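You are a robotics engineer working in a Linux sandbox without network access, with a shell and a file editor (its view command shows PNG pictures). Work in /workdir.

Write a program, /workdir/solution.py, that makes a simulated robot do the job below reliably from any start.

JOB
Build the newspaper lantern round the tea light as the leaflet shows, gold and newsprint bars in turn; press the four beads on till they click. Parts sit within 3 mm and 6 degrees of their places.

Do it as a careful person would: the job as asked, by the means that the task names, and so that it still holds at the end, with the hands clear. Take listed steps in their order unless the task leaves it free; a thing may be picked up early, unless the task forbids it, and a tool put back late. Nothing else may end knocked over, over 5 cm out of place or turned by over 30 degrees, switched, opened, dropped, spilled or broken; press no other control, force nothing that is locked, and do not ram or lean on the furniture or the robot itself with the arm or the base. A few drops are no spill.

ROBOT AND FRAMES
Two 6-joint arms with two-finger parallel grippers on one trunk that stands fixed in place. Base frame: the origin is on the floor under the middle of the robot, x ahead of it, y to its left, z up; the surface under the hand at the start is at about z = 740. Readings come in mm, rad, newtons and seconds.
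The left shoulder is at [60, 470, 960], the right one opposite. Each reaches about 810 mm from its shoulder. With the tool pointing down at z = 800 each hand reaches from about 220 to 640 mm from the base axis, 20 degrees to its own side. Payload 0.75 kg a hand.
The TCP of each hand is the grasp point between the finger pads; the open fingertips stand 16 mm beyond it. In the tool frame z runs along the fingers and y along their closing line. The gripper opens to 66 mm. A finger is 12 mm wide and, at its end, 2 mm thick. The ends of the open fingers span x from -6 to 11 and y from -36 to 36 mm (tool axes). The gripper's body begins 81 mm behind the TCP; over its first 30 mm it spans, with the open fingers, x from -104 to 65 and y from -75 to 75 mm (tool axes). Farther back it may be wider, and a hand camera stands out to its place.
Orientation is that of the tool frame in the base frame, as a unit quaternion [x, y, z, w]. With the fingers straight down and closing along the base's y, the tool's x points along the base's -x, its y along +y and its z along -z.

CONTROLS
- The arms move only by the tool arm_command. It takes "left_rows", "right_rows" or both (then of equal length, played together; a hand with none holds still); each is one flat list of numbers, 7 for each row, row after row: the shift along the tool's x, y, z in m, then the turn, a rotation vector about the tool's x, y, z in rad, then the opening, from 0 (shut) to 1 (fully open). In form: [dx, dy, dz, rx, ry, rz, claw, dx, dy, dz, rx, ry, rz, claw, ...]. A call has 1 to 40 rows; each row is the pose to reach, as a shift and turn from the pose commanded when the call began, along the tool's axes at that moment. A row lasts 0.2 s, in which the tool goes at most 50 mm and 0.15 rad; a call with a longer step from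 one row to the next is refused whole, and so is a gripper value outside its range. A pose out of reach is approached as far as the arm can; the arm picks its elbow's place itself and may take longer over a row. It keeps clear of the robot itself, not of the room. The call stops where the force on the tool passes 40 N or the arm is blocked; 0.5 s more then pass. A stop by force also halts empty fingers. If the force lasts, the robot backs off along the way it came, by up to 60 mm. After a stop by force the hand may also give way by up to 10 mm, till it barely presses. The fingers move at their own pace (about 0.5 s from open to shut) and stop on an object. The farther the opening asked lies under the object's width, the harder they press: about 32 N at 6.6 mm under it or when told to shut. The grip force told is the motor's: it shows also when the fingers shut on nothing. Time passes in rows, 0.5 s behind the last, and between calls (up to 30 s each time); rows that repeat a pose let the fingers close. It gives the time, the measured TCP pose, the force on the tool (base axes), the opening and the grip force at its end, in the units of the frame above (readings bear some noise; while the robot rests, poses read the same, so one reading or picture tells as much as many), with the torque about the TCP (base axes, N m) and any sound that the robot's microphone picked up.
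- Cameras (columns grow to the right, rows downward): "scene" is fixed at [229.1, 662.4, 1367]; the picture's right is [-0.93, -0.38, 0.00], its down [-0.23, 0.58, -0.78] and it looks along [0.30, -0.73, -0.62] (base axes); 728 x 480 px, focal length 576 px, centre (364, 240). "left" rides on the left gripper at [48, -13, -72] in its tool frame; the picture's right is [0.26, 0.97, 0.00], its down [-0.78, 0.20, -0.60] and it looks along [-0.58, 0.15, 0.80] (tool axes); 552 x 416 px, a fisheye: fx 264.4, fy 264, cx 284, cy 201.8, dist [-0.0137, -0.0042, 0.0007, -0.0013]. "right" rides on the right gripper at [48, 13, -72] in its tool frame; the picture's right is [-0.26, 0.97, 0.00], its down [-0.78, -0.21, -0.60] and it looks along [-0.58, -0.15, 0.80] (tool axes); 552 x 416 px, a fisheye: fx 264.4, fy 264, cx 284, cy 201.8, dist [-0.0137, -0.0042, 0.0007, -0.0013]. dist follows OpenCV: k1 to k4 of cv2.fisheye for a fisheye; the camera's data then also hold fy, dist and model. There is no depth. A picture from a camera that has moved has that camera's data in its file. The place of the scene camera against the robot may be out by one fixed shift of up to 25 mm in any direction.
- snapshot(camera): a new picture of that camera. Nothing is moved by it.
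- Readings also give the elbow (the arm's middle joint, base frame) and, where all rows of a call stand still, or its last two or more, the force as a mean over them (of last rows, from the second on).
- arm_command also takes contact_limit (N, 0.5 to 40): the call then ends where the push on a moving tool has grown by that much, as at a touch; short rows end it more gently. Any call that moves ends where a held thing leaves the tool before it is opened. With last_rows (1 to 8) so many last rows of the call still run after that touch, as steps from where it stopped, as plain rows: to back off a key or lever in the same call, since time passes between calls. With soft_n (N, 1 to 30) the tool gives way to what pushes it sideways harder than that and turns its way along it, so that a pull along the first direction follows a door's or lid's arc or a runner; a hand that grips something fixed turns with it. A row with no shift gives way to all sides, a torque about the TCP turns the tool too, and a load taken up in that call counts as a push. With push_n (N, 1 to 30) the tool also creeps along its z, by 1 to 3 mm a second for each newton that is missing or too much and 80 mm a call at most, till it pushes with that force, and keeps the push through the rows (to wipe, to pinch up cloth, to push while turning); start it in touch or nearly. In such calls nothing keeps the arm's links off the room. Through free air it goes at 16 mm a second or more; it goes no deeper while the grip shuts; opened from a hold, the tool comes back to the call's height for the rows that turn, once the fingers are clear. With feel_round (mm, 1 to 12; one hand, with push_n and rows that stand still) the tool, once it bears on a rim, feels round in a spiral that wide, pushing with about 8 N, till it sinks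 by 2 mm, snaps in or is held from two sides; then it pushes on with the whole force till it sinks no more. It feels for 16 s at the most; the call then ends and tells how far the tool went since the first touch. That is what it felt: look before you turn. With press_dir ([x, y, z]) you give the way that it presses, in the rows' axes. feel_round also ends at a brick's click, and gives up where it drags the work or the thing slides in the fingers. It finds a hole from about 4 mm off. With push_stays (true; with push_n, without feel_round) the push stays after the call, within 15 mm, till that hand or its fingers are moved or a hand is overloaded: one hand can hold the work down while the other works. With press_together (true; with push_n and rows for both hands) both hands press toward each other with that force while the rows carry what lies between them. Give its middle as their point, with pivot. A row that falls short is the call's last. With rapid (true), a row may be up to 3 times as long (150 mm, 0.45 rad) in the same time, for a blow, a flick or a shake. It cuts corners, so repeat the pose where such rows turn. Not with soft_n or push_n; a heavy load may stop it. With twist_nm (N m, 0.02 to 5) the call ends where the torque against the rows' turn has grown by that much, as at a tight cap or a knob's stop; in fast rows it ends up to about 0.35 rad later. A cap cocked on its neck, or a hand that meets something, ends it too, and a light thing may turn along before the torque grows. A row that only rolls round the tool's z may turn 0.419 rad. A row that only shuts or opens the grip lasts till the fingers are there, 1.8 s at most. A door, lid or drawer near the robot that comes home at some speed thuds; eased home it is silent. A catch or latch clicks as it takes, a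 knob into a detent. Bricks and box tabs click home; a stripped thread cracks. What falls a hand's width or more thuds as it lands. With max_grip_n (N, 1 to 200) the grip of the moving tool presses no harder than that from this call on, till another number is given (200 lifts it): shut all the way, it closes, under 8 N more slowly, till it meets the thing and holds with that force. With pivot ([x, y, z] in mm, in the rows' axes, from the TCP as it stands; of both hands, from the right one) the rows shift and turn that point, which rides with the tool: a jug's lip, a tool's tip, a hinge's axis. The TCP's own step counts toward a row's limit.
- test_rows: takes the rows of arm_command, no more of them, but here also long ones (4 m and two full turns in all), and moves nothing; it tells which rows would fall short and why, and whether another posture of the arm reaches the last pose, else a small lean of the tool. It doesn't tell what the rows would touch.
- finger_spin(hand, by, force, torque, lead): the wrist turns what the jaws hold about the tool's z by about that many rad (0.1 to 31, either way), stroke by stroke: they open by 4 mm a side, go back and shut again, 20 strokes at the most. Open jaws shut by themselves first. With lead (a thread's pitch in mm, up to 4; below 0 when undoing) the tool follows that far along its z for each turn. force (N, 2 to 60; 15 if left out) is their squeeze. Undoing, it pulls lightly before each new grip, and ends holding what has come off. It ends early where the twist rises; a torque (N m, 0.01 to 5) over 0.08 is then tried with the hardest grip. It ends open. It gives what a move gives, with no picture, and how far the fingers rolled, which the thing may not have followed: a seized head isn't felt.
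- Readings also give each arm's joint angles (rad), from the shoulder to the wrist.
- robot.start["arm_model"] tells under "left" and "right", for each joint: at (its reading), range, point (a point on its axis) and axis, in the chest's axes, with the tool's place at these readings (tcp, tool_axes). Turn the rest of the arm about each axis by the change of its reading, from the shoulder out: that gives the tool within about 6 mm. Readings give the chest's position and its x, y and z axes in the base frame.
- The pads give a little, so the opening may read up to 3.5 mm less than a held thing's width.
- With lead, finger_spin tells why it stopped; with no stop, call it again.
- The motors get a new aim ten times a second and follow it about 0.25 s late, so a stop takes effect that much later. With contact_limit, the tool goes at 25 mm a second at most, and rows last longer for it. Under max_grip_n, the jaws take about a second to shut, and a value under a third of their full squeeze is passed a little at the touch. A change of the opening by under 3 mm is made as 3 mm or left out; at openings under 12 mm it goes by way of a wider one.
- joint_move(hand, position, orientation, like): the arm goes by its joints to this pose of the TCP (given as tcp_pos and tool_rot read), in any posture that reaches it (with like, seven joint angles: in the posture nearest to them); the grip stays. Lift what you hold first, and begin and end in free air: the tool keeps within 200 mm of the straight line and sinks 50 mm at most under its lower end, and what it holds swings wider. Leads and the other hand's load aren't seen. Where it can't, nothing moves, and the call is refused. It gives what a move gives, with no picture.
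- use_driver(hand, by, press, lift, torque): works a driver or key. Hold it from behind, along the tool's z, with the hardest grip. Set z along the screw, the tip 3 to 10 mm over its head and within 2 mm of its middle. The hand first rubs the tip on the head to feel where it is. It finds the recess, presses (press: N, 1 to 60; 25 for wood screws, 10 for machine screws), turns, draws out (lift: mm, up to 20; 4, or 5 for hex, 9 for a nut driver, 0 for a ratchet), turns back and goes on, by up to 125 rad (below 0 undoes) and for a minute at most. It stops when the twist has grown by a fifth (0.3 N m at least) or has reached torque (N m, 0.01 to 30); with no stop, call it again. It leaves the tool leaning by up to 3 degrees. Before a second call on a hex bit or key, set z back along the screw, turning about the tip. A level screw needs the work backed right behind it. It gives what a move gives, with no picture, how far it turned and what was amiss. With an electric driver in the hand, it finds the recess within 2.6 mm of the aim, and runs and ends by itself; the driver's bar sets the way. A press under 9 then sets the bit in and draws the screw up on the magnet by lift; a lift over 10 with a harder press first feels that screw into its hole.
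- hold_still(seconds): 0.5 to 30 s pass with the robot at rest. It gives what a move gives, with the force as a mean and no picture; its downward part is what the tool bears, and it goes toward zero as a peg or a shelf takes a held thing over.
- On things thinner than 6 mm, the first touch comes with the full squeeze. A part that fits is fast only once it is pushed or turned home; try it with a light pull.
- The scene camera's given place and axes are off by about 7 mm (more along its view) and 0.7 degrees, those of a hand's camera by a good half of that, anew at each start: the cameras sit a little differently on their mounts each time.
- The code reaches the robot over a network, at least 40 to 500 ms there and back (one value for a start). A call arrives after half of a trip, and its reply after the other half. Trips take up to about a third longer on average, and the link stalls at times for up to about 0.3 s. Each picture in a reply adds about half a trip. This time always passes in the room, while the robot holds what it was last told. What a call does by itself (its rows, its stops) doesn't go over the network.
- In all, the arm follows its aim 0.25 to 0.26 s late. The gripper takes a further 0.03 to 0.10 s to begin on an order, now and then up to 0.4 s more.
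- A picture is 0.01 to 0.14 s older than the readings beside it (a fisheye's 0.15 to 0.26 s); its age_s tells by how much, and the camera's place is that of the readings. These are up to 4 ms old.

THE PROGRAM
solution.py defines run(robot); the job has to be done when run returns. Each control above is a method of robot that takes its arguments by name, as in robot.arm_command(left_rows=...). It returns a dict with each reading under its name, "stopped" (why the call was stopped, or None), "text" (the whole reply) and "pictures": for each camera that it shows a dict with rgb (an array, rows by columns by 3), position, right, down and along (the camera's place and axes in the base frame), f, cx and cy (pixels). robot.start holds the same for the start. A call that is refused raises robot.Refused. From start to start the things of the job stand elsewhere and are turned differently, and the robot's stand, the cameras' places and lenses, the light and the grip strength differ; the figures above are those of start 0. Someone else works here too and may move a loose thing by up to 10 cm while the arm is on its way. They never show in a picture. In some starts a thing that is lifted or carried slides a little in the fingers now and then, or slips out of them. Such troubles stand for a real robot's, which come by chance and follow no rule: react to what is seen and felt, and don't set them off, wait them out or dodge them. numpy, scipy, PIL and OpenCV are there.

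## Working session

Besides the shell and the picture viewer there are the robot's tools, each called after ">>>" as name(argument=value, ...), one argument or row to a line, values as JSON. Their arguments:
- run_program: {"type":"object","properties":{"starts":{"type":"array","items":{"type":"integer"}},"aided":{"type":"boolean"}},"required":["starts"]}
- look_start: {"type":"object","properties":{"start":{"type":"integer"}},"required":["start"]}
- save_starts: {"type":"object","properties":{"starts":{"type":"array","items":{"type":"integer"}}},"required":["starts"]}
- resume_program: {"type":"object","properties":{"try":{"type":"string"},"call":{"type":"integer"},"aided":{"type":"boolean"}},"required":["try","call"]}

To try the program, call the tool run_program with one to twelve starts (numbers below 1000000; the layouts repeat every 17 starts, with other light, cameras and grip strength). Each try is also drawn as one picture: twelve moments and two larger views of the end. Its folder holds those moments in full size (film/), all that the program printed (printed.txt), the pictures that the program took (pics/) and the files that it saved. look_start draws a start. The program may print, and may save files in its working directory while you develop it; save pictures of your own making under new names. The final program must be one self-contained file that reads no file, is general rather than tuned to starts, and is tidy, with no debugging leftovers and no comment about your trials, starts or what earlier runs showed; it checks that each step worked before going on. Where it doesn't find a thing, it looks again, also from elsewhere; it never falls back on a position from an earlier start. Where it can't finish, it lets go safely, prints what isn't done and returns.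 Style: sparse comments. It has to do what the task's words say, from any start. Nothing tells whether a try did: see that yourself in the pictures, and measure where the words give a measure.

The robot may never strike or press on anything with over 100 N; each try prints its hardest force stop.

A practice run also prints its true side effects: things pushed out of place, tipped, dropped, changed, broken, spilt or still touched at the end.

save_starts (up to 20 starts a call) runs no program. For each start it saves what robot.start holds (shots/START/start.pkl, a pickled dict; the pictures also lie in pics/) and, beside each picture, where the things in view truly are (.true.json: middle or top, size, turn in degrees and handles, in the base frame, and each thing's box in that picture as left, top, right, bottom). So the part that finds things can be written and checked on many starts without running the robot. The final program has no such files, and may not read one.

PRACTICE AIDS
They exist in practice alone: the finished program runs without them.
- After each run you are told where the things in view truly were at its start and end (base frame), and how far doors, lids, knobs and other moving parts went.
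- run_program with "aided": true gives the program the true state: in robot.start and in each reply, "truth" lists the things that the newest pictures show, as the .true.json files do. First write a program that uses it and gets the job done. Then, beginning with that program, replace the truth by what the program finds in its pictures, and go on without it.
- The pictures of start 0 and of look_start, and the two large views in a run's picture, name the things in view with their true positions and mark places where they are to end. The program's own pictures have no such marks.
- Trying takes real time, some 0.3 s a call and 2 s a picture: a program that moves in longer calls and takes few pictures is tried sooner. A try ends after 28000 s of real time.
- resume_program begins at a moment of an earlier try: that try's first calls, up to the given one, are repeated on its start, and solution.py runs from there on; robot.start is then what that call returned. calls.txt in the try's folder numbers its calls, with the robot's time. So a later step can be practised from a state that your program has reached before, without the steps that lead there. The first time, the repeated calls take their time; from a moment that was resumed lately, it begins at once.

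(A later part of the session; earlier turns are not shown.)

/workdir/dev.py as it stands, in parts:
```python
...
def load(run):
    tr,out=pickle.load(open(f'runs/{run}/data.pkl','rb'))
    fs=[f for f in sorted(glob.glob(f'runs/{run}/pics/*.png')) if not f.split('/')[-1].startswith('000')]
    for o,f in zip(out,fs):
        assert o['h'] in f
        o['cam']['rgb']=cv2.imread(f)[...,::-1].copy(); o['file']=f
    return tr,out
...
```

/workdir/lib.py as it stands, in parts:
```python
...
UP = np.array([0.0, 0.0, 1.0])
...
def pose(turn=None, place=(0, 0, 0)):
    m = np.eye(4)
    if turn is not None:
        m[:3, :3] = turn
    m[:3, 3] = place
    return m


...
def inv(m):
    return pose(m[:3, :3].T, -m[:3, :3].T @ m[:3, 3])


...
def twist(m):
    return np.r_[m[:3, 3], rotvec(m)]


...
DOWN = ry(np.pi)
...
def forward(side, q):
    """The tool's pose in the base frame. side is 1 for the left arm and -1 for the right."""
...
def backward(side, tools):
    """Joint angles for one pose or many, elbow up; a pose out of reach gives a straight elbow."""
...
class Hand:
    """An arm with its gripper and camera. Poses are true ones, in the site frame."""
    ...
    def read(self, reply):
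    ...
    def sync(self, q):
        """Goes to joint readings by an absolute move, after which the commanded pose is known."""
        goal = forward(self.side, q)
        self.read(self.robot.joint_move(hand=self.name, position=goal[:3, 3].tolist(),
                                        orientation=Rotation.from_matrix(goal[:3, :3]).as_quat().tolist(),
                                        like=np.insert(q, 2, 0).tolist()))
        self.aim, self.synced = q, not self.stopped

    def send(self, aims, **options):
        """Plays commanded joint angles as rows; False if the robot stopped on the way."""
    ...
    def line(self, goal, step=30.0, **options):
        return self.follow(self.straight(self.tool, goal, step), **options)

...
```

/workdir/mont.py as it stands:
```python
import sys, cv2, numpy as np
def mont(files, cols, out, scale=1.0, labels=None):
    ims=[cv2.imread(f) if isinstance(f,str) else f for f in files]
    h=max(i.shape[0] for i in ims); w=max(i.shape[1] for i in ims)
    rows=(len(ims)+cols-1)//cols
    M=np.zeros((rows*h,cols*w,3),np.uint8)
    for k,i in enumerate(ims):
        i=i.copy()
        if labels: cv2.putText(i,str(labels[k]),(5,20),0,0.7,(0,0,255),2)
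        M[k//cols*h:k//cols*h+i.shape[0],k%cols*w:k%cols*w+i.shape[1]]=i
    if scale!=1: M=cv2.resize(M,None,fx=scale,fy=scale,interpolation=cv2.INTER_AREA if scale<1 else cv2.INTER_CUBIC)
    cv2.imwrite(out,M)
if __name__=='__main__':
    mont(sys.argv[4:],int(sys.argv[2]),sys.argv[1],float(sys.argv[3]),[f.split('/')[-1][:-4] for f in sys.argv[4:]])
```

```bash
cd /workdir; cut -c1-200 runs/010_start0/printed.txt | grep -v "look\|inhand move" | head -120
```

```text
calib [-1.12 -2.58  1.31] rv[ 0.1   0.13 -0.23] 0.6330749354005168
===== gold -4 -0.42 (0, 0)
travel [ 0.95  0.52  1.69 -0.54  0.7   1.33] None miss [-0.43  0.66 -0.42] rv[-0.02  0.22  0.2 ]
  part [ -95.27 -104.43    6.96] rv[ 0.    0.03 -0.14] 0.7 53 TRUE gold [ -95. -105.    7.] yaw 0 tilt 0
    settle [-0.82  0.72 -0.65] [ 2.4  1.7 -0.5 -0.8 -0.   3.7] [ 1.  1.  1. -1. -1.  1.] [ 0.6 -5.7  2.5 -3.2 -6.   1.3]
    settle [ 1.09 -0.13  0.08] [-0.4  0.4  0.9 -9.2 -2.7  9.3] [ 1.  1.  1. -1. -1.  1.] [ 1.1 -6.1  1.7  6.  -3.2 -8. ]
    settle [-0.21  0.12  0.44] [-1.  -1.4 -0.3  6.7  0.1 -5.9] [ 1.  1.  1. -1. -1.  1.] [ 2.1 -4.7  1.9 -0.7 -3.3 -2.1]
  down miss (array([-0.65, -0.8 ,  0.07]), array([-0.06,  0.04, -0.02])) w 20.1 F [0.5, 0.3, 5.5] g 0.7 lead [ 2. -3. -2. -0. -3. -3.] None [] 21.2
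  part [ -94.7  -105.05    6.79] rv[-0.   -0.14  0.2 ] 0.71 87 TRUE gold [ -95. -105.    7.] yaw 0 tilt 0
  shut miss (array([-0.83, -0.47, -0.17]), array([-0.21,  0.12,  0.4 ])) w 4.8 F [-1.5, -0.7, 9.7] g 31.9 lead [ 2. -3. -1. -4. -3.  6.] None [] 23.0
   at [ -94.3  -104.6     5.87] rv[-0.38 -0.34  0.52] TRUE gold [ -95. -104.    7.] yaw 0 tilt 0
   at [ -95.45 -104.16  116.31] rv[ 0.37 -0.72  0.51] TRUE gold [ -96. -104.  117.] yaw 0 tilt 0
travel [ 0.77  0.77  1.    0.29  1.05 -0.88] None miss [ 0.87 -0.33  1.26] rv[ 0.02  0.17 -0.15]
   at [-42.11  -0.38 127.87] rv[-0.76 -0.05 90.17] TRUE gold [-42.  -1. 128.] yaw 90 tilt 1
    settle [ 0.57 -1.4  -2.2 ] [-1.8  4.8 -3.2 -2.7  4.8 -4. ] [-1.  1.  1.  1. -1. -1.] [-1.2 -9.5  5.1  6.7 -8.1 -1. ]
    settle [-0.54 -0.42 -0.29] [-1.  -0.6  2.3  3.5  1.1 -0.2] [-1.  1.  1.  1. -1. -1.] [-0.3 -8.9  2.8  3.2 -9.3 -0.7]
    settle [-0.16  1.25 -0.57] [ 2.3  2.8 -3.2 -1.9 -1.7  4.2] [-1.  1.  1.  1. -1. -1.] [ -2.6 -11.7   6.1   5.1  -7.6  -5. ]
    settle [-0.61 -0.43 -2.2 ] [-0.4 -0.7  9.3  3.7 -8.  -6.5] [-1.  1.  1.  1. -1. -1.] [ -2.2 -11.   -3.2   1.4   0.4   1.5]
   at [-43.48   0.53 100.29] rv[ 0.21 -0.19 90.16] TRUE gold [-43.   0. 100.] yaw 90 tilt 0
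    settle [0.89 0.06 2.34] [-1.2  0.3 -8.5 -0.6  8.1  2.5] [ 1.  1.  1.  1. -1. -1.] [  3.3 -11.3   5.4   2.   -7.7  -0.9]
    settle [-0.2   0.18 -1.  ] [ 2.2  1.1  0.3 -5.8 -2.   5.4] [ 1.  1.  1.  1. -1. -1.] [  1.1 -12.4   5.    7.7  -5.7  -6.4]
    settle [-0.14 -1.24 -1.06] [-2.4  1.5  0.3  2.8  4.4 -1.8] [ 1.  1.  1.  1. -1. -1.] [  3.5 -13.9   4.7   5.  -10.1  -4.6]
    settle [-0.89 -0.23 -4.33] [  0.8   1.4  12.4   2.4 -13.5  -2.9] [ 1.  1.  1.  1. -1. -1.] [  2.6 -15.3  -7.6   2.5   3.4  -1.7]
   at [-44.11   0.29  97.88] rv[-0.26  0.41 89.96] TRUE gold [-44.   0.  97.] yaw 90 tilt 1
  in miss (array([0.35, 1.83, 6.82]), array([ 0.39, -0.37,  0.22])) w 4.8 F [2.9, 3.8, 4.8] g 31.9 lead [-3. -7. -1.  2. -2. -1.] None [] 49.2
   at [-42.62   2.61  97.07] rv[-0.18 -0.66 90.23] TRUE gold [-42.   2.  97.] yaw 90 tilt 1
  bottom miss (array([0.94, 1.79, 6.38]), array([ 0.31, -0.4 ,  0.19])) w 4.8 F [1.7, 1.7, 4.4] g 31.4 lead [-3. -7. -3.  4. -1. -2.] None [] 53.0
   at [-42.21   2.42  32.74] rv[-1.22 -0.11 90.39] TRUE gold [-41.  -1.  36.] yaw 90 tilt 3
  part [-40.45  -0.01  25.23] rv[-1.33  1.06 91.52] 0.67 41 TRUE gold [-42.  -1.  25.] yaw 90 tilt 0
[[ -2.15 -42.   -14.    -0.71   3.37  -1.69]
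 [  2.63 -15.27  -7.64   2.55   2.    -2.07]]
===== gold -3 -0.7 (0, 0)
travel [ 0.75  0.62  1.63  0.94  0.51 -1.46] None miss [-9.69 -0.34 -4.36] rv[ 0.01 -0.58 -0.62]
  part [-89.   -17.59   6.99] rv[-0.01 -0.   84.04] 0.64 36 TRUE gold [-88. -18.   7.] yaw 85 tilt 0
    settle [-0.19  1.96  6.02] [ 0.8 -9.9 -2.9 -7.5  8.8  7. ] [ 1.  1. -1.  1. -1. -1.] [  1.8  -5.4 -11.1  10.   -5.4  -8.7]
    settle [-0.39 -0.43 -0.08] [ -1.2   0.6  -2.8 -11.4   6.8   9.3] [ 1.  1. -1.  1. -1. -1.] [  3.   -6.   -8.3  21.4 -12.2 -18. ]
    settle [1.78 1.21 1.09] [  0.8  -0.3  -0.3  14.7  -8.3 -13.4] [ 1.  1. -1.  1. -1. -1.] [ 2.2 -5.7 -8.   6.7 -3.9 -4.6]
    settle [-0.95 -0.57 -1.41] [ 0.9  1.1  2.1 -2.4 -1.   3.4] [ 1.  1. -1.  1. -1. -1.] [  1.3  -6.7 -10.1   9.1  -2.9  -8. ]
  down miss (array([-0.15,  0.18,  0.72]), array([-0.08,  0.14, -0.08])) w 19.8 F [-7.1, -8.1, 5.5] g 0.1 lead [  2.  -5.  -9.  18.  -4. -20.] None [] 71.1
  part [-88.17 -15.73   7.06] rv[ 0.07 -0.16 85.14] 0.66 73 TRUE gold [-88. -18.   7.] yaw 85 tilt 0
  shut miss (array([0.14, 0.7 , 0.24]), array([ 0.04,  0.05, -0.03])) w 4.8 F [-8.7, -6.2, 5.8] g 31.7 lead [  1.  -7.  -7.  12.  -3. -13.] None [] 72.9
   at [-89.82 -15.54   7.91] rv[-0.91 -1.03 84.52] TRUE gold [-89. -17.   9.] yaw 84 tilt 0
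   at [-90.13 -16.68 116.69] rv[-0.99 -1.25 84.29] TRUE gold [-89. -18. 117.] yaw 84 tilt 0
travel [ 0.6   0.99  0.69  0.62  1.07 -1.11] None miss [3.04 0.61 2.06] rv[ 0.06  0.42 -0.2 ]
   at [ 40.24  -0.3  124.45] rv[-0.7   0.72 90.03] TRUE gold [ 41.  -2. 125.] yaw 89 tilt 1
    settle [ 0.39 -0.59 -0.8 ] [-0.3 -1.3  4.5 -1.8 -4.1 -2.7] [ 1.  1.  1.  1. -1. -1.] [  1.6  -5.4 -12.1  10.9   1.2  -5.4]
    settle [-0.22  0.34 -1.43] [ -0.5   7.6 -10.    1.8   7.1  -1.6] [ 1.  1.  1.  1. -1. -1.] [  2.1 -13.1  -2.1   9.1  -5.9  -3.8]
    settle [-0.62 -0.4  -5.76] [ 0.5  7.3  3.1 -0.4 -4.1  2.7] [ 1.  1.  1.  1. -1. -1.] [  1.6 -20.3  -5.2   9.5  -1.8  -6.5]
    settle [-1.21 -1.06 -4.29] [-0.8  3.   7.1  2.4 -0.6 -3.7] [ 1.  1.  1.  1. -1. -1.] [  2.4 -23.3 -12.3   7.1  -1.2  -2.8]
   at [39.73 -0.49 98.78] rv[ 0.21  0.99 90.1 ] TRUE gold [41. -2. 98.] yaw 89 tilt 1
    settle [-0.22  0.03 -1.96] [  1.1   7.3 -10.7  -7.    7.1   5.8] [-1.  1.  1.  1. -1. -1.] [ -3.2 -30.7  -1.6  14.1  -8.3  -8.7]
    settle [ 0.36  0.81 -1.8 ] [ 0.4  7.4 -8.1  0.9  0.9  0.8] [-1.  1.  1.  1. -1. -1.] [ -3.7 -38.1   6.4  13.2  -9.2  -9.5]
    settle [-0.71 -0.79 -4.24] [ 0.6  5.5  0.  -4.9  1.2  0.6] [-1.  1.  1.  1. -1. -1.] [ -4.2 -43.6   6.4  18.2 -10.4 -10.1]
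    settle [-0.11 -0.23 -3.13] [-0.9  4.9  1.1  3.8 -1.9 -2.8] [-1.  1.  1.  1. -1. -1.] [ -3.4 -48.5   5.3  14.3  -8.5  -7.3]
   at [40.86  0.38 99.84] rv[ 0.9   0.33 89.91] TRUE gold [42. -1. 99.] yaw 89 tilt 1
  in miss (array([0.18, 0.42, 2.79]), array([-0.01, -0.37, -0.01])) w 4.8 F [17.1, 11.1, -1.7] g 31.6 lead [  0. -42.   2.   4.  -5.  -8.] None [] 99.2
   at [41.39  1.4  93.17] rv[-0.49 -0.41 90.16] TRUE gold [43.  0. 93.] yaw 89 tilt 1
  bottom miss (array([ 5.18,  2.32, 31.49]), array([ 1.65, -1.33,  0.35])) w 4.8 F [-18.2, -16.0, 9.6] g 32.3 lead [  2.  -2.  -8.   5. -28.  -4.] None [] 102.9
   at [45.73  3.45 58.5 ] rv[ 0.89 -3.27 90.49] TRUE gold [47.  2. 58.] yaw 90 tilt 2
  part [41.61  0.07 25.15] rv[ 0.08 -0.1  90.61] 0.63 7 TRUE gold [42.  1. 25.] yaw 91 tilt 0
[[ -3.37 -42.   -10.07  -0.71  -8.47  -7.27]
 [  2.38 -48.49   5.26  14.34   2.    -2.07]]
===== newsprint 0 -0.35 (0, 1.5)
travel [ 0.85  0.41  1.84 -0.43  0.64  1.16] None miss [-0.32  0.04 -2.17] rv[-0.36  0.12 -0.29]
  part [ -95.35 -154.97    6.98] rv[-0.01 -0.01 -0.44] 0.95 89 TRUE newsprint [ -95. -155.    7.] yaw 0 tilt 0
    settle [ 4.4   5.7  18.58] [  0.7 -42.2   4.4  -2.9  -7.3  -2.6] [-1.  1.  1. -1. -1.  1.] [-4.  -6.3  0.8  2.2 -1.2  0.6]
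    settle [ 3.03  3.92 13.49] [ -1.3 -30.5   1.    8.1  -1.4  -6.4] [-1.  1.  1. -1. -1.  1.] [-2.7 -3.  -0.1 -5.9  0.2  6.9]
    settle [2.34 1.29 7.31] [ -0.9 -16.1   0.5  -3.    1.3   2.7] [-1.  1.  1. -1. -1.  1.] [-1.8 -2.4 -0.6 -2.9 -1.1  4.2]
    settle [ 0.19 -0.25 -0.35] [ 1.8  1.3  0.3 -9.8  0.8  6.1] [-1.  1.  1. -1. -1.  1.] [-3.6 -4.8 -0.9  6.9 -1.9 -1.9]
  down miss (array([-1.36, -1.7 , -0.35]), array([-0.38,  0.41, -0.43])) w 19.8 F [-1.7, -0.9, 5.5] g 0.0 lead [ -3.  -5.  -0.  -1. -13.   0.] None [] 122.6
  part [ -94.91 -154.93    6.83] rv[-0.04 -0.07 -0.07] 0.74 87 TRUE newsprint [ -95. -155.    7.] yaw 0 tilt 0
  shut miss (array([-2.06, -2.53, -1.72]), array([-0.4 ,  0.64, -0.32])) w 4.8 F [-4.8, -4.8, 5.0] g 32.2 lead [ -1.  -7.  -1.  -7. -12.   7.] None [] 124.3
   at [ -95.09 -155.75    8.55] rv[ 0.72 -3.47  0.19] TRUE newsprint [ -94. -156.    7.] yaw -1 tilt 0
   at [ -96.71 -157.55  118.46] rv[ 0.82 -3.35 -0.47] TRUE newsprint [ -96. -158.  117.] yaw -1 tilt 1
travel [ 0.84  0.88  0.76 -0.24  1.27  0.92] None miss [4.59 0.36 2.86] rv[-0.21  0.75 -0.11]
   at [ -4.68 -40.25 124.44] rv[-0.04  0.7   0.4 ] TRUE newsprint [ -4. -40. 123.] yaw -1 tilt 4
    settle [-2.29  1.1  -0.7 ] [ 0.  -2.1  4.6 12.2 -1.3 -8.8] [-1.  1.  1. -1. -1.  1.] [-3.6 -2.7 -5.5 -5.3 -0.6  6.9]
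    settle [-0.32 -0.46 -3.17] [ 1.8  7.1 -3.  -5.6  3.1  6.9] [-1.  1.  1. -1. -1.  1.] [-5.4 -9.8 -2.5  0.3 -3.7 -0. ]
    settle [ 1.3  -0.4   0.68] [-4.5  3.2 -9.4  8.   5.4 -3.7] [-1.  1.  1. -1. -1.  1.] [ -0.9 -13.    6.8  -7.7  -9.1   3.7]
    settle [-0.92 -0.11 -4.09] [ 1.6  3.2  7.5 -2.5 -6.8 -1.6] [-1.  1.  1. -1. -1.  1.] [ -2.5 -16.2  -0.7  -5.2  -2.3   5.3]
   at [ -0.06 -40.46  98.  ] rv[-0.43 -0.87  0.39] TRUE newsprint [  0. -40.  96.] yaw -1 tilt 2
    settle [0.66 0.04 0.85] [ 0.2 -0.3 -1.6 -2.8 -0.1 -0.8] [-1.  1.  1. -1. -1.  1.] [ -2.7 -15.8   0.9  -2.4  -2.2   6. ]
    settle [ 0.18 -0.34  0.35] [-2.6 -0.5 -1.1  6.2  1.4 -4.9] [-1.  1.  1. -1. -1.  1.] [ -0.1 -15.4   2.   -8.6  -3.6  10.9]
    settle [-0.11 -0.92 -1.28] [ 1.2  1.5  1.8 -6.4  1.2  6.9] [-1.  1.  1. -1. -1.  1.] [ -1.3 -16.9   0.2  -2.3  -4.8   4. ]
    settle [-5.34  3.28 -1.66] [ 6.9 -2.3  8.3  9.7 -1.9 -0.5] [-1.  1.  1. -1. -1.  1.] [ -8.2 -14.5  -8.  -12.   -2.9   4.5]
   at [ -2.82 -39.56  99.21] rv[-0.52 -2.72  0.1 ] TRUE newsprint [ -2. -41.  98.] yaw -1 tilt 1
  in miss (array([-0.53,  0.15,  2.45]), array([0.79, 0.25, 0.16])) w 4.8 F [-18.0, -18.9, -1.4] g 32.2 lead [ -4.  -1. -27.   1.  14.  -1.] None [] 151.6
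   at [  0.78 -41.15  92.65] rv[0.55 0.09 0.07] TRUE newsprint [  1. -41.  91.] yaw -1 tilt 3
  bottom miss (array([ 1.43, -0.08,  8.49]), array([-0.33, -0.63,  0.25])) w 4.9 F [-2.0, -1.9, 7.3] g 32.4 lead [  0.  -5.  -0.  -1. -17.   6.] None [] 154.7
   at [  0.77 -40.73  48.49] rv[-0.25  0.38  0.61] TRUE newsprint [  1. -40.  47.] yaw 0 tilt 3
  part [  0.18 -42.08  37.91] rv[-2.73 -0.63  0.16] 1.0 104 TRUE newsprint [  0. -41.  39.] yaw 0 tilt 0
[[ -8.18 -42.   -10.07 -11.97  -2.95  -7.27]
 [  2.38 -14.54  -8.04  14.34   2.     4.46]]
===== newsprint -4 -0.7 (2.5, 0)
travel [ 0.79  0.25  2.33 -1.54  0.41  2.2 ] None miss [-9.95  2.27 -2.7 ] rv[-0.23 -0.94  0.42]
  part [ -95.17 -254.92    6.99] rv[-0.    0.   -0.03] 0.71 41 TRUE newsprint [ -95. -255.    7.] yaw 0 tilt 0
    settle [4.09 1.42 5.39] [ -6.5 -11.3  -2.3 -15.8  -1.7  10.7] [-1.  1. -1. -1.  1.  1.] [-1.7 -3.2 -7.7  3.8  3.7 -6.2]
    settle [ 0.02 -0.04 -0.45] [-0.1  1.4 -1.8  6.1 -0.8 -6.7] [-1.  1. -1. -1.  1.  1.] [-1.6 -4.6 -5.9 -3.1  4.5  0.5]
  down miss (array([-0.15, -0.42,  0.85]), array([ 0.08, -0.16,  0.01])) w 19.9 F [-5.6, -4.9, 7.6] g 0.0 lead [ -1.  -2. -10.   3.   3.  -6.] None [] 171.1
  part [ -94.53 -255.36    6.97] rv[-0.01 -0.03 -0.06] 0.81 87 TRUE newsprint [ -95. -255.    7.] yaw 0 tilt 0
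  shut miss (array([-0.28, -1.4 ,  0.84]), array([-0.18, -0.04, -0.22])) w 4.8 F [-4.8, -5.8, 4.3] g 32.0 lead [ -2.  -2.  -6. -14.   1.   9.] None [] 172.9
   at [ -94.84 -255.61    7.89] rv[ 0.23  0.43 -0.01] TRUE newsprint [ -94. -255.    8.] yaw 0 tilt 0
   at [ -96.88 -257.2   119.11] rv[ 0.52 -1.27 -0.55] TRUE newsprint [ -97. -257.  117.] yaw -1 tilt 1
travel [ 1.03  1.07  0.52 -0.62  1.18  1.16] None miss [ 7.26 -1.    3.58] rv[ 0.37  1.14 -0.3 ]
   at [ -2.    41.19 121.02] rv[-0.33  0.54  0.24] TRUE newsprint [ -2.  42. 119.] yaw 0 tilt 4
    settle [-1.26 -0.74 -9.91] [ 0.3 12.1  5.5  1.6 -5.2  1.2] [ 1.  1.  1. -1. -1.  1.] [  2.1 -16.7 -13.5  -4.7   2.3  -0.7]
    settle [-1.74 -0.26 -7.01] [ 2.5 11.  -0.4 -1.4  1.4  1.7] [ 1.  1.  1. -1. -1.  1.] [ -0.4 -27.6 -13.1  -3.3   0.8  -2.4]
    settle [1.6  0.52 6.47] [ -3.3   1.3 -24.8   9.8  13.2  -9.6] [ 1.  1.  1. -1. -1.  1.] [  2.9 -28.9  11.7 -13.1 -12.4   7.2]
    settle [ 0.68  0.5  -2.53] [ 0.8  3.   5.2 -7.7 -9.5  5.9] [ 1.  1.  1. -1. -1.  1.] [  2.1 -31.9  -3.4  -5.4  -2.9   1.3]
   at [ 3.73 43.34 98.9 ] rv[0.05 0.45 0.19] TRUE newsprint [ 3. 44. 98.] yaw 0 tilt 3
    settle [-1.06 -0.06 -3.76] [ 0.   4.3  1.   5.1 -0.5 -4.2] [-1.  1.  1. -1. -1.  1.] [ -1.6 -36.2  -4.4 -10.4  -2.4   5.6]
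    settle [0.5  0.87 1.27] [ 1.3  2.9 -7.3 -4.9  1.4  2.1] [-1.  1.  1. -1. -1.  1.] [ -3.  -39.1   2.9  -5.6  -3.8   3.5]
    settle [-1.25 -0.44 -5.7 ] [ 0.8  2.8 11.6 -0.4 -7.   3.9] [-1.  1.  1. -1. -1.  1.] [ -3.8 -41.8  -8.7  -5.2   3.2  -0.4]
    settle [ 0.33 -0.53  4.69] [-1.3 -5.8 -4.6  3.9  7.6 -5.8] [-1.  1.  1. -1. -1.  1.] [ -2.6 -36.   -4.2  -9.1  -4.5   5.4]
   at [  3.78  41.97 106.34] rv[0.25 0.04 0.13] TRUE newsprint [  3.  42. 106.] yaw 0 tilt 2
  in miss (array([0.63, 1.12, 6.06]), array([ 0.76, -0.34, -0.23])) w 4.8 F [8.4, 17.0, 1.6] g 32.2 lead [  2. -25.  -8.  -8.  -1.  -3.] None [] 202.2
   at [ 3.03 43.17 96.03] rv[ 0.65  0.49 -0.22] TRUE newsprint [ 2. 43. 96.] yaw -1 tilt 1
  bottom miss (array([ 3.16, 15.26, 57.53]), array([ 3.73, -3.37,  0.52])) w 4.9 F [-3.2, 5.1, 22.5] g 32.2 lead [-11.  35.  19.   7. -15.   6.] None [] 205.6
   at [ 5.86 58.23 99.21] rv[ 3.65 -1.47  0.44] TRUE newsprint [ 4. 57. 99.] yaw 0 tilt 2
  part [-0.01 41.99 38.98] rv[ 0.    0.02 -0.02] 0.0 0 TRUE gold [-40.   0.  25.] yaw 90 tilt 0
```

```bash
cd /workdir; cp solution.py x_bars.py
cat > solution.py <<'E'
import sys; sys.path.insert(0,'/workdir')
from xp import *
def run(robot):
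    h=Hand(robot,'right'); Hand(robot,'left').sync(backward(1,pose(DOWN,[300,400,1000]))); out=[]
    for q0 in ([0.6,0.88,0.69,0.62,1.07,-1.11],[0.75,0.45,1.63,0.94,0.51,-1.46]):
        q0=np.array(q0); h.sync(q0-[0,.2,0,0,0,0]); h.send([q0-np.array([0,.2,0,0,0,0])*s for s in np.linspace(1,0,8)])
        amp=np.array([15,50,32,24,24,28])/1000; mid=np.array([0,-25,-6,0,0,0])/1000; L=[]
        for t in np.arange(0,61)/40:
            a=q0+mid+amp*(2*abs(2*((t+.25)%1)-1)-1)*-1
            h.send([a]); L.append((h.aim-q0,h.q-q0,h.reply['right_wrist_force']))
        R=[]
        for n in (1,3,8):
            for i in range(5):
                away=np.array([-12,-60,-30,24,24,-28])/1000
                h.send([q0+away]*2+[q0+away*(1-s/n) for s in range(1,n+1)]); R.append((n,h.q-q0)); print(n,((h.q-q0)*1000).round(1),forward(-1,h.q)[:3,3]-forward(-1,q0)[:3,3])
        out.append((L,R))
    pickle.dump(out,open('log.pkl','wb'))
E
```

```text
(no output)
```

>>> run_program(
  starts=[0],
  aided=true,
)

```text
start 0: the program ran to its end; ended at 202 s after 157 calls; force stops 0; side effects: none; picture: runs/011_start0/film.png
truly, at the start (base frame, mm): battery tea light middle [367.0, 43.0, 770.0], turned -70.0 degrees; gold bar middle [474.0, 137.0, 759.0], turned 159.0 degrees; gold bar middle [420.0, -28.0, 759.0], turned 85.0 degrees; newsprint bar middle [573.0, 123.0, 759.0], turned 114.0 degrees; newsprint bar middle [413.0, -165.0, 759.0], turned 0.0 degrees; gold bar middle [413.0, 195.0, 759.0], turned 0.0 degrees; gold bar middle [413.0, -115.0, 759.0], turned 0.0 degrees; newsprint bar middle [416.0, 274.0, 757.0], turned 139.0 degrees; newsprint bar middle [413.0, -265.0, 759.0], turned 0.0 degrees; bangle crown middle [541.0,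 243.0, 756.0], turned -94.0 degrees; top bead middle [564.0, -287.0, 760.0], turned 38.0 degrees; top bead middle [351.0, -33.0, 760.0], turned 141.0 degrees; top bead middle [621.0, -203.0, 760.0], turned -69.0 degrees; top bead middle [616.0, -151.0, 760.0], turned -47.0 degrees; lantern foot middle [508.0, -10.0, 797.0], turned -90.0 degrees; blue work board middle [488.0, -10.0, 751.0], turned -90.0 degrees
truly, at the end (base frame, mm): battery tea light middle [367.0, 43.0, 770.0], turned -70.0 degrees; gold bar middle [474.0, 137.0, 759.0], turned 159.0 degrees; gold bar middle [420.0, -28.0, 759.0], turned 85.0 degrees; newsprint bar middle [573.0, 123.0, 759.0], turned 114.0 degrees; newsprint bar middle [413.0, -165.0, 759.0], turned 0.0 degrees; gold bar middle [413.0, 195.0, 759.0], turned 0.0 degrees; gold bar middle [413.0, -115.0, 759.0], turned 0.0 degrees; newsprint bar middle [416.0, 274.0, 757.0], turned 139.0 degrees; newsprint bar middle [413.0, -265.0, 759.0], turned 0.0 degrees; bangle crown middle [541.0, 243.0, 756.0], turned -94.0 degrees; top bead middle [351.0, -33.0, 760.0], turned 141.0 degrees; top bead middle [621.0, -203.0, 760.0], turned -69.0 degrees; top bead middle [616.0, -151.0, 760.0], turned -47.0 degrees; lantern foot middle [508.0, -10.0, 797.0], turned -90.0 degrees; blue work board middle [488.0, -10.0, 751.0], turned -90.0 degrees; lantern leaflet middle [793.0, -7.0, 873.0], turned -94.0 degrees
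1 [ 1.   2.1 15.2  1.4 -4.9 -7. ] [-1.54 -0.32 -6.87]
1 [ 1.4  6.7 17.3 -3.8 -8.7 -3.4] [ -0.89  -0.77 -10.99]
1 [-1.3 13.9 -4.7 -4.6  4.3 -1.3] [ 0.74 -1.02 -8.18]
1 [-4.  10.7 -6.3 -3.4  8.6 -3.9] [ 1.33 -2.31 -5.67]
1 [-2.4  5.2  9.3 -1.5  1.6 -7.6] [-0.15 -2.22 -7.37]
3 [-2.6  9.8  0.7  0.5  2.6 -3.6] [ 0.58 -1.41 -6.98]
3 [-2.   8.4  1.3  2.7  3.5 -5.2] [-0.04 -0.98 -6.08]
3 [-3.  12.8 -4.2 -1.9  3.6 -1.9] [ 1.41 -1.56 -7.3 ]
3 [ -1.5  20.6 -24.9  -9.1  17.5   5.2] [ 1.29 -0.77 -6.19]
3 [-1.6  6.7  6.6  3.5  0.8 -8.2] [-0.49 -0.96 -6.79]
8 [ 0.2 12.6  1.  -5.5  0.1  0.4] [ 0.16 -0.64 -9.38]
8 [-1.5 10.7  7.9 -4.9 -1.1  2.7] [  0.28  -1.9  -10.66]
8 [-0.7 13.  -5.8 -5.8  4.2  0.4] [ 0.71 -0.77 -7.31]
8 [-2.2  7.5 10.1 -3.7 -3.5 -3.9] [ 0.69 -2.15 -9.09]
8 [-0.8  5.2 11.6 -4.  -5.5 -4.8] [ 0.26 -1.52 -7.98]
1 [  0.3   3.    5.1   9.5  -0.1 -14.9] [-1.36 -0.29 -2.98]
1 [-1.3  1.6 -0.3 -7.1  5.9 -0.5] [-0.47 -0.87 -1.52]
1 [ -8.8   3.8  -0.6   9.7  11.3 -17.4] [ 1.64 -2.39 -1.71]
1 [-1.3 -0.6  0.6 -5.4  5.4 -0.5] [-0.55 -0.87 -0.5 ]
1 [-2.  -2.1  3.7 -6.3  6.8  4.2] [-1.05 -1.76 -0.95]
3 [-4.   1.5  0.1 -5.3  6.5 -2.5] [ 0.49 -1.79 -1.51]
3 [-6.5  1.7  0.4  2.2  8.2 -7.9] [ 1.16 -2.25 -1.31]
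3 [  0.   -2.6   6.  -10.1   2.8   6.6] [-1.61 -1.75 -1.68]
3 [-3.4 -5.4  8.8 -5.   7.9  2.6] [-1.65 -3.06 -1.  ]
3 [-1.8  0.4  9.2  0.9  0.1 -5.8] [-1.17 -2.38 -3.72]
8 [-3.6  0.   6.9 -0.4  0.3 -5.8] [ 0.14 -2.67 -2.7 ]
8 [-3.3  1.1  6.2 -0.7  3.2 -4. ] [-0.44 -2.45 -3.17]
8 [-3.5 -1.   2.6 -9.6  3.5  3.7] [ 0.46 -2.37 -1.23]
8 [-3.1  0.2  5.1 -5.8  2.8 -2.8] [-0.15 -2.48 -2.6 ]
8 [-2.8  0.8  4.7 -5.6  0.9 -0.6] [ 0.13 -2.31 -2.7 ]
```

```bash
cd /workdir; cat runs/011_start0/printed.txt; cat > t10.py <<'E'
from dev import *
ims=[]
for L,R in pickle.load(open('runs/011_start0/log.pkl','rb')):
    a=np.array([l[0] for l in L])*1000; q=np.array([l[1] for l in L])*1000
    for j in range(6):
        im=np.full((300,520,3),255,'u1'); sy=4 if j==1 else 7; oy=50 if j==1 else 150
        for g in range(-80,81,5): cv2.line(im,(0,oy-g*sy),(519,oy-g*sy),(220,220,220) if g%10 else (160,160,160) if g else (0,0,0),1)
        for k in range(len(a)):
            up=k==0 or a[k,j]>a[k-1,j]
            cv2.circle(im,(10+k*8,int(oy-(a[k,j]-q[k,j])*sy)),3,(0,0,255) if up else (255,0,0),-1)
        cv2.rectangle(im,(0,0),(519,299),(0,0,255)); cv2.putText(im,f'j{j}',(5,20),0,.7,(0,0,0),2); ims.append(im)
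mont(ims,3,'v/fr.png',0.9)
E
python t10.py
```

```text
1 [ 1.   2.1 15.2  1.4 -4.9 -7. ] [-1.54 -0.32 -6.87]
1 [ 1.4  6.7 17.3 -3.8 -8.7 -3.4] [ -0.89  -0.77 -10.99]
1 [-1.3 13.9 -4.7 -4.6  4.3 -1.3] [ 0.74 -1.02 -8.18]
1 [-4.  10.7 -6.3 -3.4  8.6 -3.9] [ 1.33 -2.31 -5.67]
1 [-2.4  5.2  9.3 -1.5  1.6 -7.6] [-0.15 -2.22 -7.37]
3 [-2.6  9.8  0.7  0.5  2.6 -3.6] [ 0.58 -1.41 -6.98]
3 [-2.   8.4  1.3  2.7  3.5 -5.2] [-0.04 -0.98 -6.08]
3 [-3.  12.8 -4.2 -1.9  3.6 -1.9] [ 1.41 -1.56 -7.3 ]
3 [ -1.5  20.6 -24.9  -9.1  17.5   5.2] [ 1.29 -0.77 -6.19]
3 [-1.6  6.7  6.6  3.5  0.8 -8.2] [-0.49 -0.96 -6.79]
8 [ 0.2 12.6  1.  -5.5  0.1  0.4] [ 0.16 -0.64 -9.38]
8 [-1.5 10.7  7.9 -4.9 -1.1  2.7] [  0.28  -1.9  -10.66]
8 [-0.7 13.  -5.8 -5.8  4.2  0.4] [ 0.71 -0.77 -7.31]
8 [-2.2  7.5 10.1 -3.7 -3.5 -3.9] [ 0.69 -2.15 -9.09]
8 [-0.8  5.2 11.6 -4.  -5.5 -4.8] [ 0.26 -1.52 -7.98]
1 [  0.3   3.    5.1   9.5  -0.1 -14.9] [-1.36 -0.29 -2.98]
1 [-1.3  1.6 -0.3 -7.1  5.9 -0.5] [-0.47 -0.87 -1.52]
1 [ -8.8   3.8  -0.6   9.7  11.3 -17.4] [ 1.64 -2.39 -1.71]
1 [-1.3 -0.6  0.6 -5.4  5.4 -0.5] [-0.55 -0.87 -0.5 ]
1 [-2.  -2.1  3.7 -6.3  6.8  4.2] [-1.05 -1.76 -0.95]
3 [-4.   1.5  0.1 -5.3  6.5 -2.5] [ 0.49 -1.79 -1.51]
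3 [-6.5  1.7  0.4  2.2  8.2 -7.9] [ 1.16 -2.25 -1.31]
3 [  0.   -2.6   6.  -10.1   2.8   6.6] [-1.61 -1.75 -1.68]
3 [-3.4 -5.4  8.8 -5.   7.9  2.6] [-1.65 -3.06 -1.  ]
3 [-1.8  0.4  9.2  0.9  0.1 -5.8] [-1.17 -2.38 -3.72]
8 [-3.6  0.   6.9 -0.4  0.3 -5.8] [ 0.14 -2.67 -2.7 ]
8 [-3.3  1.1  6.2 -0.7  3.2 -4. ] [-0.44 -2.45 -3.17]
8 [-3.5 -1.   2.6 -9.6  3.5  3.7] [ 0.46 -2.37 -1.23]
8 [-3.1  0.2  5.1 -5.8  2.8 -2.8] [-0.15 -2.48 -2.6 ]
8 [-2.8  0.8  4.7 -5.6  0.9 -0.6] [ 0.13 -2.31 -2.7 ]
```

View /workdir/v/fr.png

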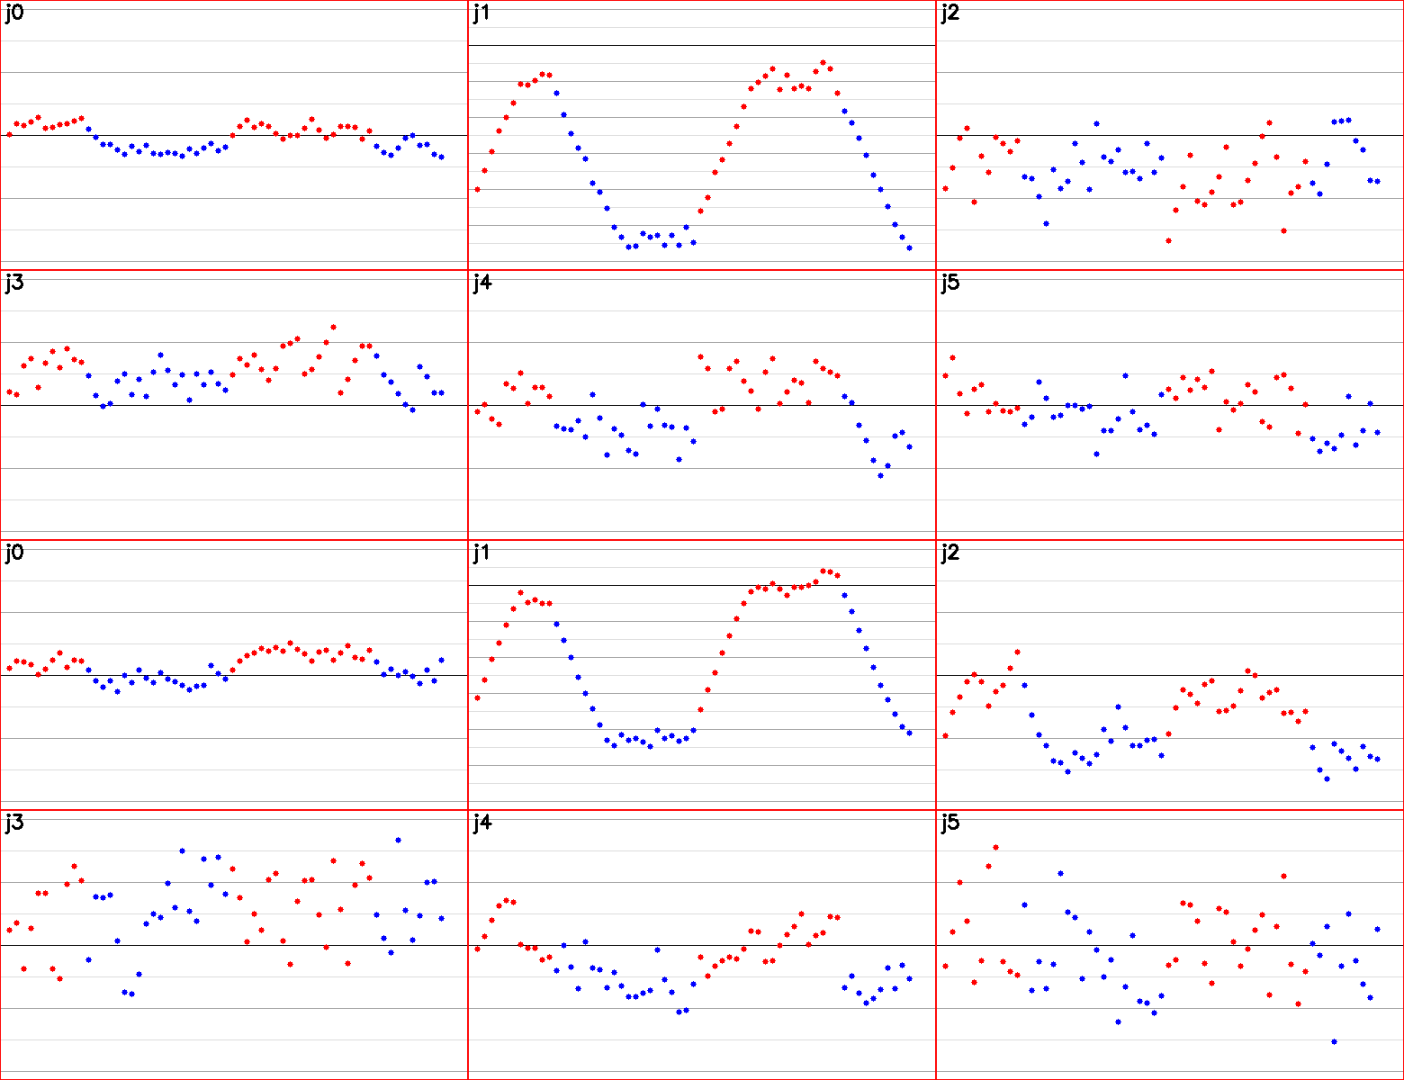

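```bash
cd /workdir; cat > t10.py <<'E'
from dev import *
for q0,(L,R) in zip(([0.6,0.88,0.69,0.62,1.07,-1.11],[0.75,0.45,1.63,0.94,0.51,-1.46]),pickle.load(open('runs/011_start0/log.pkl','rb'))):
    q0=np.array(q0); a=np.array([l[0] for l in L])+q0; q=np.array([l[1] for l in L])+q0
    def rnd(x,dq,dp):
        M=forward(-1,x); return backward(-1,pose(Rotation.from_quat(Rotation.from_matrix(M[:3,:3]).as_quat().round(dq)).as_matrix(),M[:3,3].round(dp)))
    for dq,dp in ((3,5),(9,0),(3,0)):
        e=np.array([rnd(x,dq,dp) for x in a])-a
        print(dq,dp,(e.std(0)*1000),[round(np.corrcoef(np.diff(e[:,j]),np.diff((q-a)[:,j]))[0,1],2) for j in range(6)])
    d=np.array([twist(inv(forward(-1,x))@forward(-1,y)) for x,y in zip(a,q)])*[1,1,1,1e3,1e3,1e3]
    print('2nd diff rms/sqrt6',np.diff(d,2,axis=0).std(0)/6**.5)
    print(np.corrcoef(np.diff(d,2,axis=0).T))
    T=np.array([twist(inv(forward(-1,q0))@forward(-1,q0+r[1])) for r in R])*[1,1,1,1e3,1e3,1e3]; print(T.std(0)); print(T)
E
python t10.py
```

```text
3 5 [0.18 0.65 1.39 0.85 1.16 0.89] [np.float64(0.05), np.float64(0.01), np.float64(-0.22), np.float64(0.06), np.float64(-0.17), np.float64(0.25)]
9 0 [0.59 1.61 3.25 0.57 1.56 1.19] [np.float64(-0.16), np.float64(0.01), np.float64(0.01), np.float64(-0.03), np.float64(0.01), np.float64(0.02)]
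3 0 [0.62 1.81 3.83 1.12 2.21 1.65] [np.float64(-0.15), np.float64(0.01), np.float64(-0.04), np.float64(0.02), np.float64(-0.05), np.float64(0.1)]
2nd diff rms/sqrt6 [1.03 0.54 0.83 2.4  2.01 2.47]
[[ 1.    0.53  0.92 -0.59  0.77  0.45]
 [ 0.53  1.    0.65 -0.87  0.59  0.2 ]
 [ 0.92  0.65  1.   -0.64  0.71  0.45]
 [-0.59 -0.87 -0.64  1.   -0.5  -0.06]
 [ 0.77  0.59  0.71 -0.5   1.    0.29]
 [ 0.45  0.2   0.45 -0.06  0.29  1.  ]]
[1.17 0.86 1.15 1.53 2.75 2.71]
[[ 4.97  2.15  4.51 -7.33  7.2   1.74]
 [ 8.16  1.86  7.21 -6.2  13.69  5.99]
 [ 6.43 -0.04  5.21 -6.8  11.23  2.14]
 [ 5.62 -0.94  2.59 -6.36  9.53 -0.33]
 [ 6.71  0.7   3.71 -7.92 10.89  0.81]
 [ 5.87 -0.02  4.07 -7.18  7.45  3.91]
 [ 4.92  0.54  3.66 -8.59  5.52  2.51]
 [ 6.22 -0.82  4.28 -5.55  8.54  3.7 ]
 [ 4.88 -0.76  4.02 -8.41 12.52 -0.12]
 [ 5.4   1.05  4.13 -9.09  5.87  1.5 ]
 [ 6.98  0.66  6.27 -6.44 12.72  4.52]
 [ 8.77  0.59  6.32 -7.41 14.87 10.9 ]
 [ 5.65 -0.07  4.76 -5.48 10.93  1.84]
 [ 7.87  0.02  5.07 -4.61 12.29  4.81]
 [ 6.64  0.38  4.67 -3.11 10.96  2.35]]
3 5 [0.24 0.26 0.73 1.7  1.2  1.62] [np.float64(-0.04), np.float64(0.15), np.float64(0.01), np.float64(-0.19), np.float64(-0.2), np.float64(-0.18)]
9 0 [0.63 0.95 1.48 1.49 0.9  1.7 ] [np.float64(0.12), np.float64(0.01), np.float64(-0.17), np.float64(-0.14), np.float64(0.06), np.float64(-0.1)]
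3 0 [0.74 1.   1.36 1.63 1.29 1.9 ] [np.float64(0.08), np.float64(0.05), np.float64(-0.15), np.float64(-0.27), np.float64(-0.12), np.float64(-0.2)]
2nd diff rms/sqrt6 [0.61 0.62 0.38 2.17 1.87 2.52]
[[ 1.    0.55  0.79 -0.55  0.61  0.29]
 [ 0.55  1.    0.6  -0.77  0.31  0.11]
 [ 0.79  0.6   1.   -0.45  0.47  0.3 ]
 [-0.55 -0.77 -0.45  1.   -0.16  0.08]
 [ 0.61  0.31  0.47 -0.16  1.    0.14]
 [ 0.29  0.11  0.3   0.08  0.14  1.  ]]
[0.9  0.98 0.73 1.76 2.33 2.02]
[[ 2.35  1.69  1.56 -4.72  1.46 -3.67]
 [ 1.7   0.55  0.32 -5.18  5.25 -5.29]
 [ 2.9  -1.69 -0.24 -7.   -0.02 -1.75]
 [ 0.96  0.49 -0.38 -4.22  3.4  -4.34]
 [ 1.9   0.93 -0.81 -5.72  5.32  0.7 ]
 [ 2.33 -0.52 -0.16 -4.14  5.02 -3.81]
 [ 2.51 -1.26 -0.5  -4.65  2.26 -0.7 ]
 [ 2.42  1.57 -0.41 -3.96  7.88 -0.85]
 [ 2.82  1.35 -1.81 -6.88  6.38  1.93]
 [ 4.32  1.33  0.61 -3.8   7.16 -0.01]
 [ 3.8  -0.13 -0.04 -1.14  5.98 -0.93]
 [ 3.98  0.53  0.32 -4.4   6.68  0.46]
 [ 2.53 -0.6  -0.77 -1.25  6.76 -1.68]
 [ 3.6   0.17 -0.03 -2.95  7.58 -3.68]
 [ 3.55 -0.07  0.2  -1.42  7.39 -1.35]]
```

```bash
cd /workdir; cat > solution.py <<'E'
import sys; sys.path.insert(0,'/workdir')
from xp import *
def run(robot):
    h=Hand(robot,'right'); Hand(robot,'left').sync(backward(1,pose(DOWN,[300,400,1000]))); out=[]
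    q0=np.array([0.75,0.45,1.63,0.94,0.51,-1.46]); M=forward(-1,q0); h.sync(q0-[0,.1,0,0,0,0]); h.sync(q0)
    def test(name,f,n=8):
        T=[];t=h.reply['time_s']
        for i in range(n): f(); T.append(np.r_[forward(-1,h.q)[:3,3]-M[:3,3],(h.q-q0)*1000])
        T=np.array(T); print(name,'dt',round((h.reply['time_s']-t)/n,2),'mean',T.mean(0).round(1),'std',T[1:].std(0).round(2),'diffstd',(np.diff(T,axis=0).std(0)/1.41).round(2))
    def rows(r,**k): h.read(robot.arm_command(right_rows=[float(x) for x in np.ravel(r)],**k))
    Z=[0,0,0,0,0,0,1]
    test('zero1',lambda:rows([Z])); print(h.reply['text'])
    test('zero8',lambda:rows([Z]*8))
    up=M[:3,:3].T@UP/1000
    test('updown',lambda:rows([[*up*d,0,0,0,1] for d in (30,30,10,8,6,4,2,0)]))
    test('updown+still',lambda:rows([[*up*d,0,0,0,1] for d in (30,30,10,8,6,4,2,0,0,0,0)]))
    test('updown limit',lambda:rows([[*up*d,0,0,0,1] for d in (30,30,10,8,6,4,2,0)],contact_limit=30))
    test('jm same',lambda:h.sync(q0)); print(h.reply['text'])
    test('jm back',lambda:(h.sync(q0+np.array([-12,-60,-30,24,24,-28])/1000),h.sync(q0)))
    test('hold',lambda:h.read(robot.hold_still(seconds=0.5)))
E
```

```text
(no output)
```

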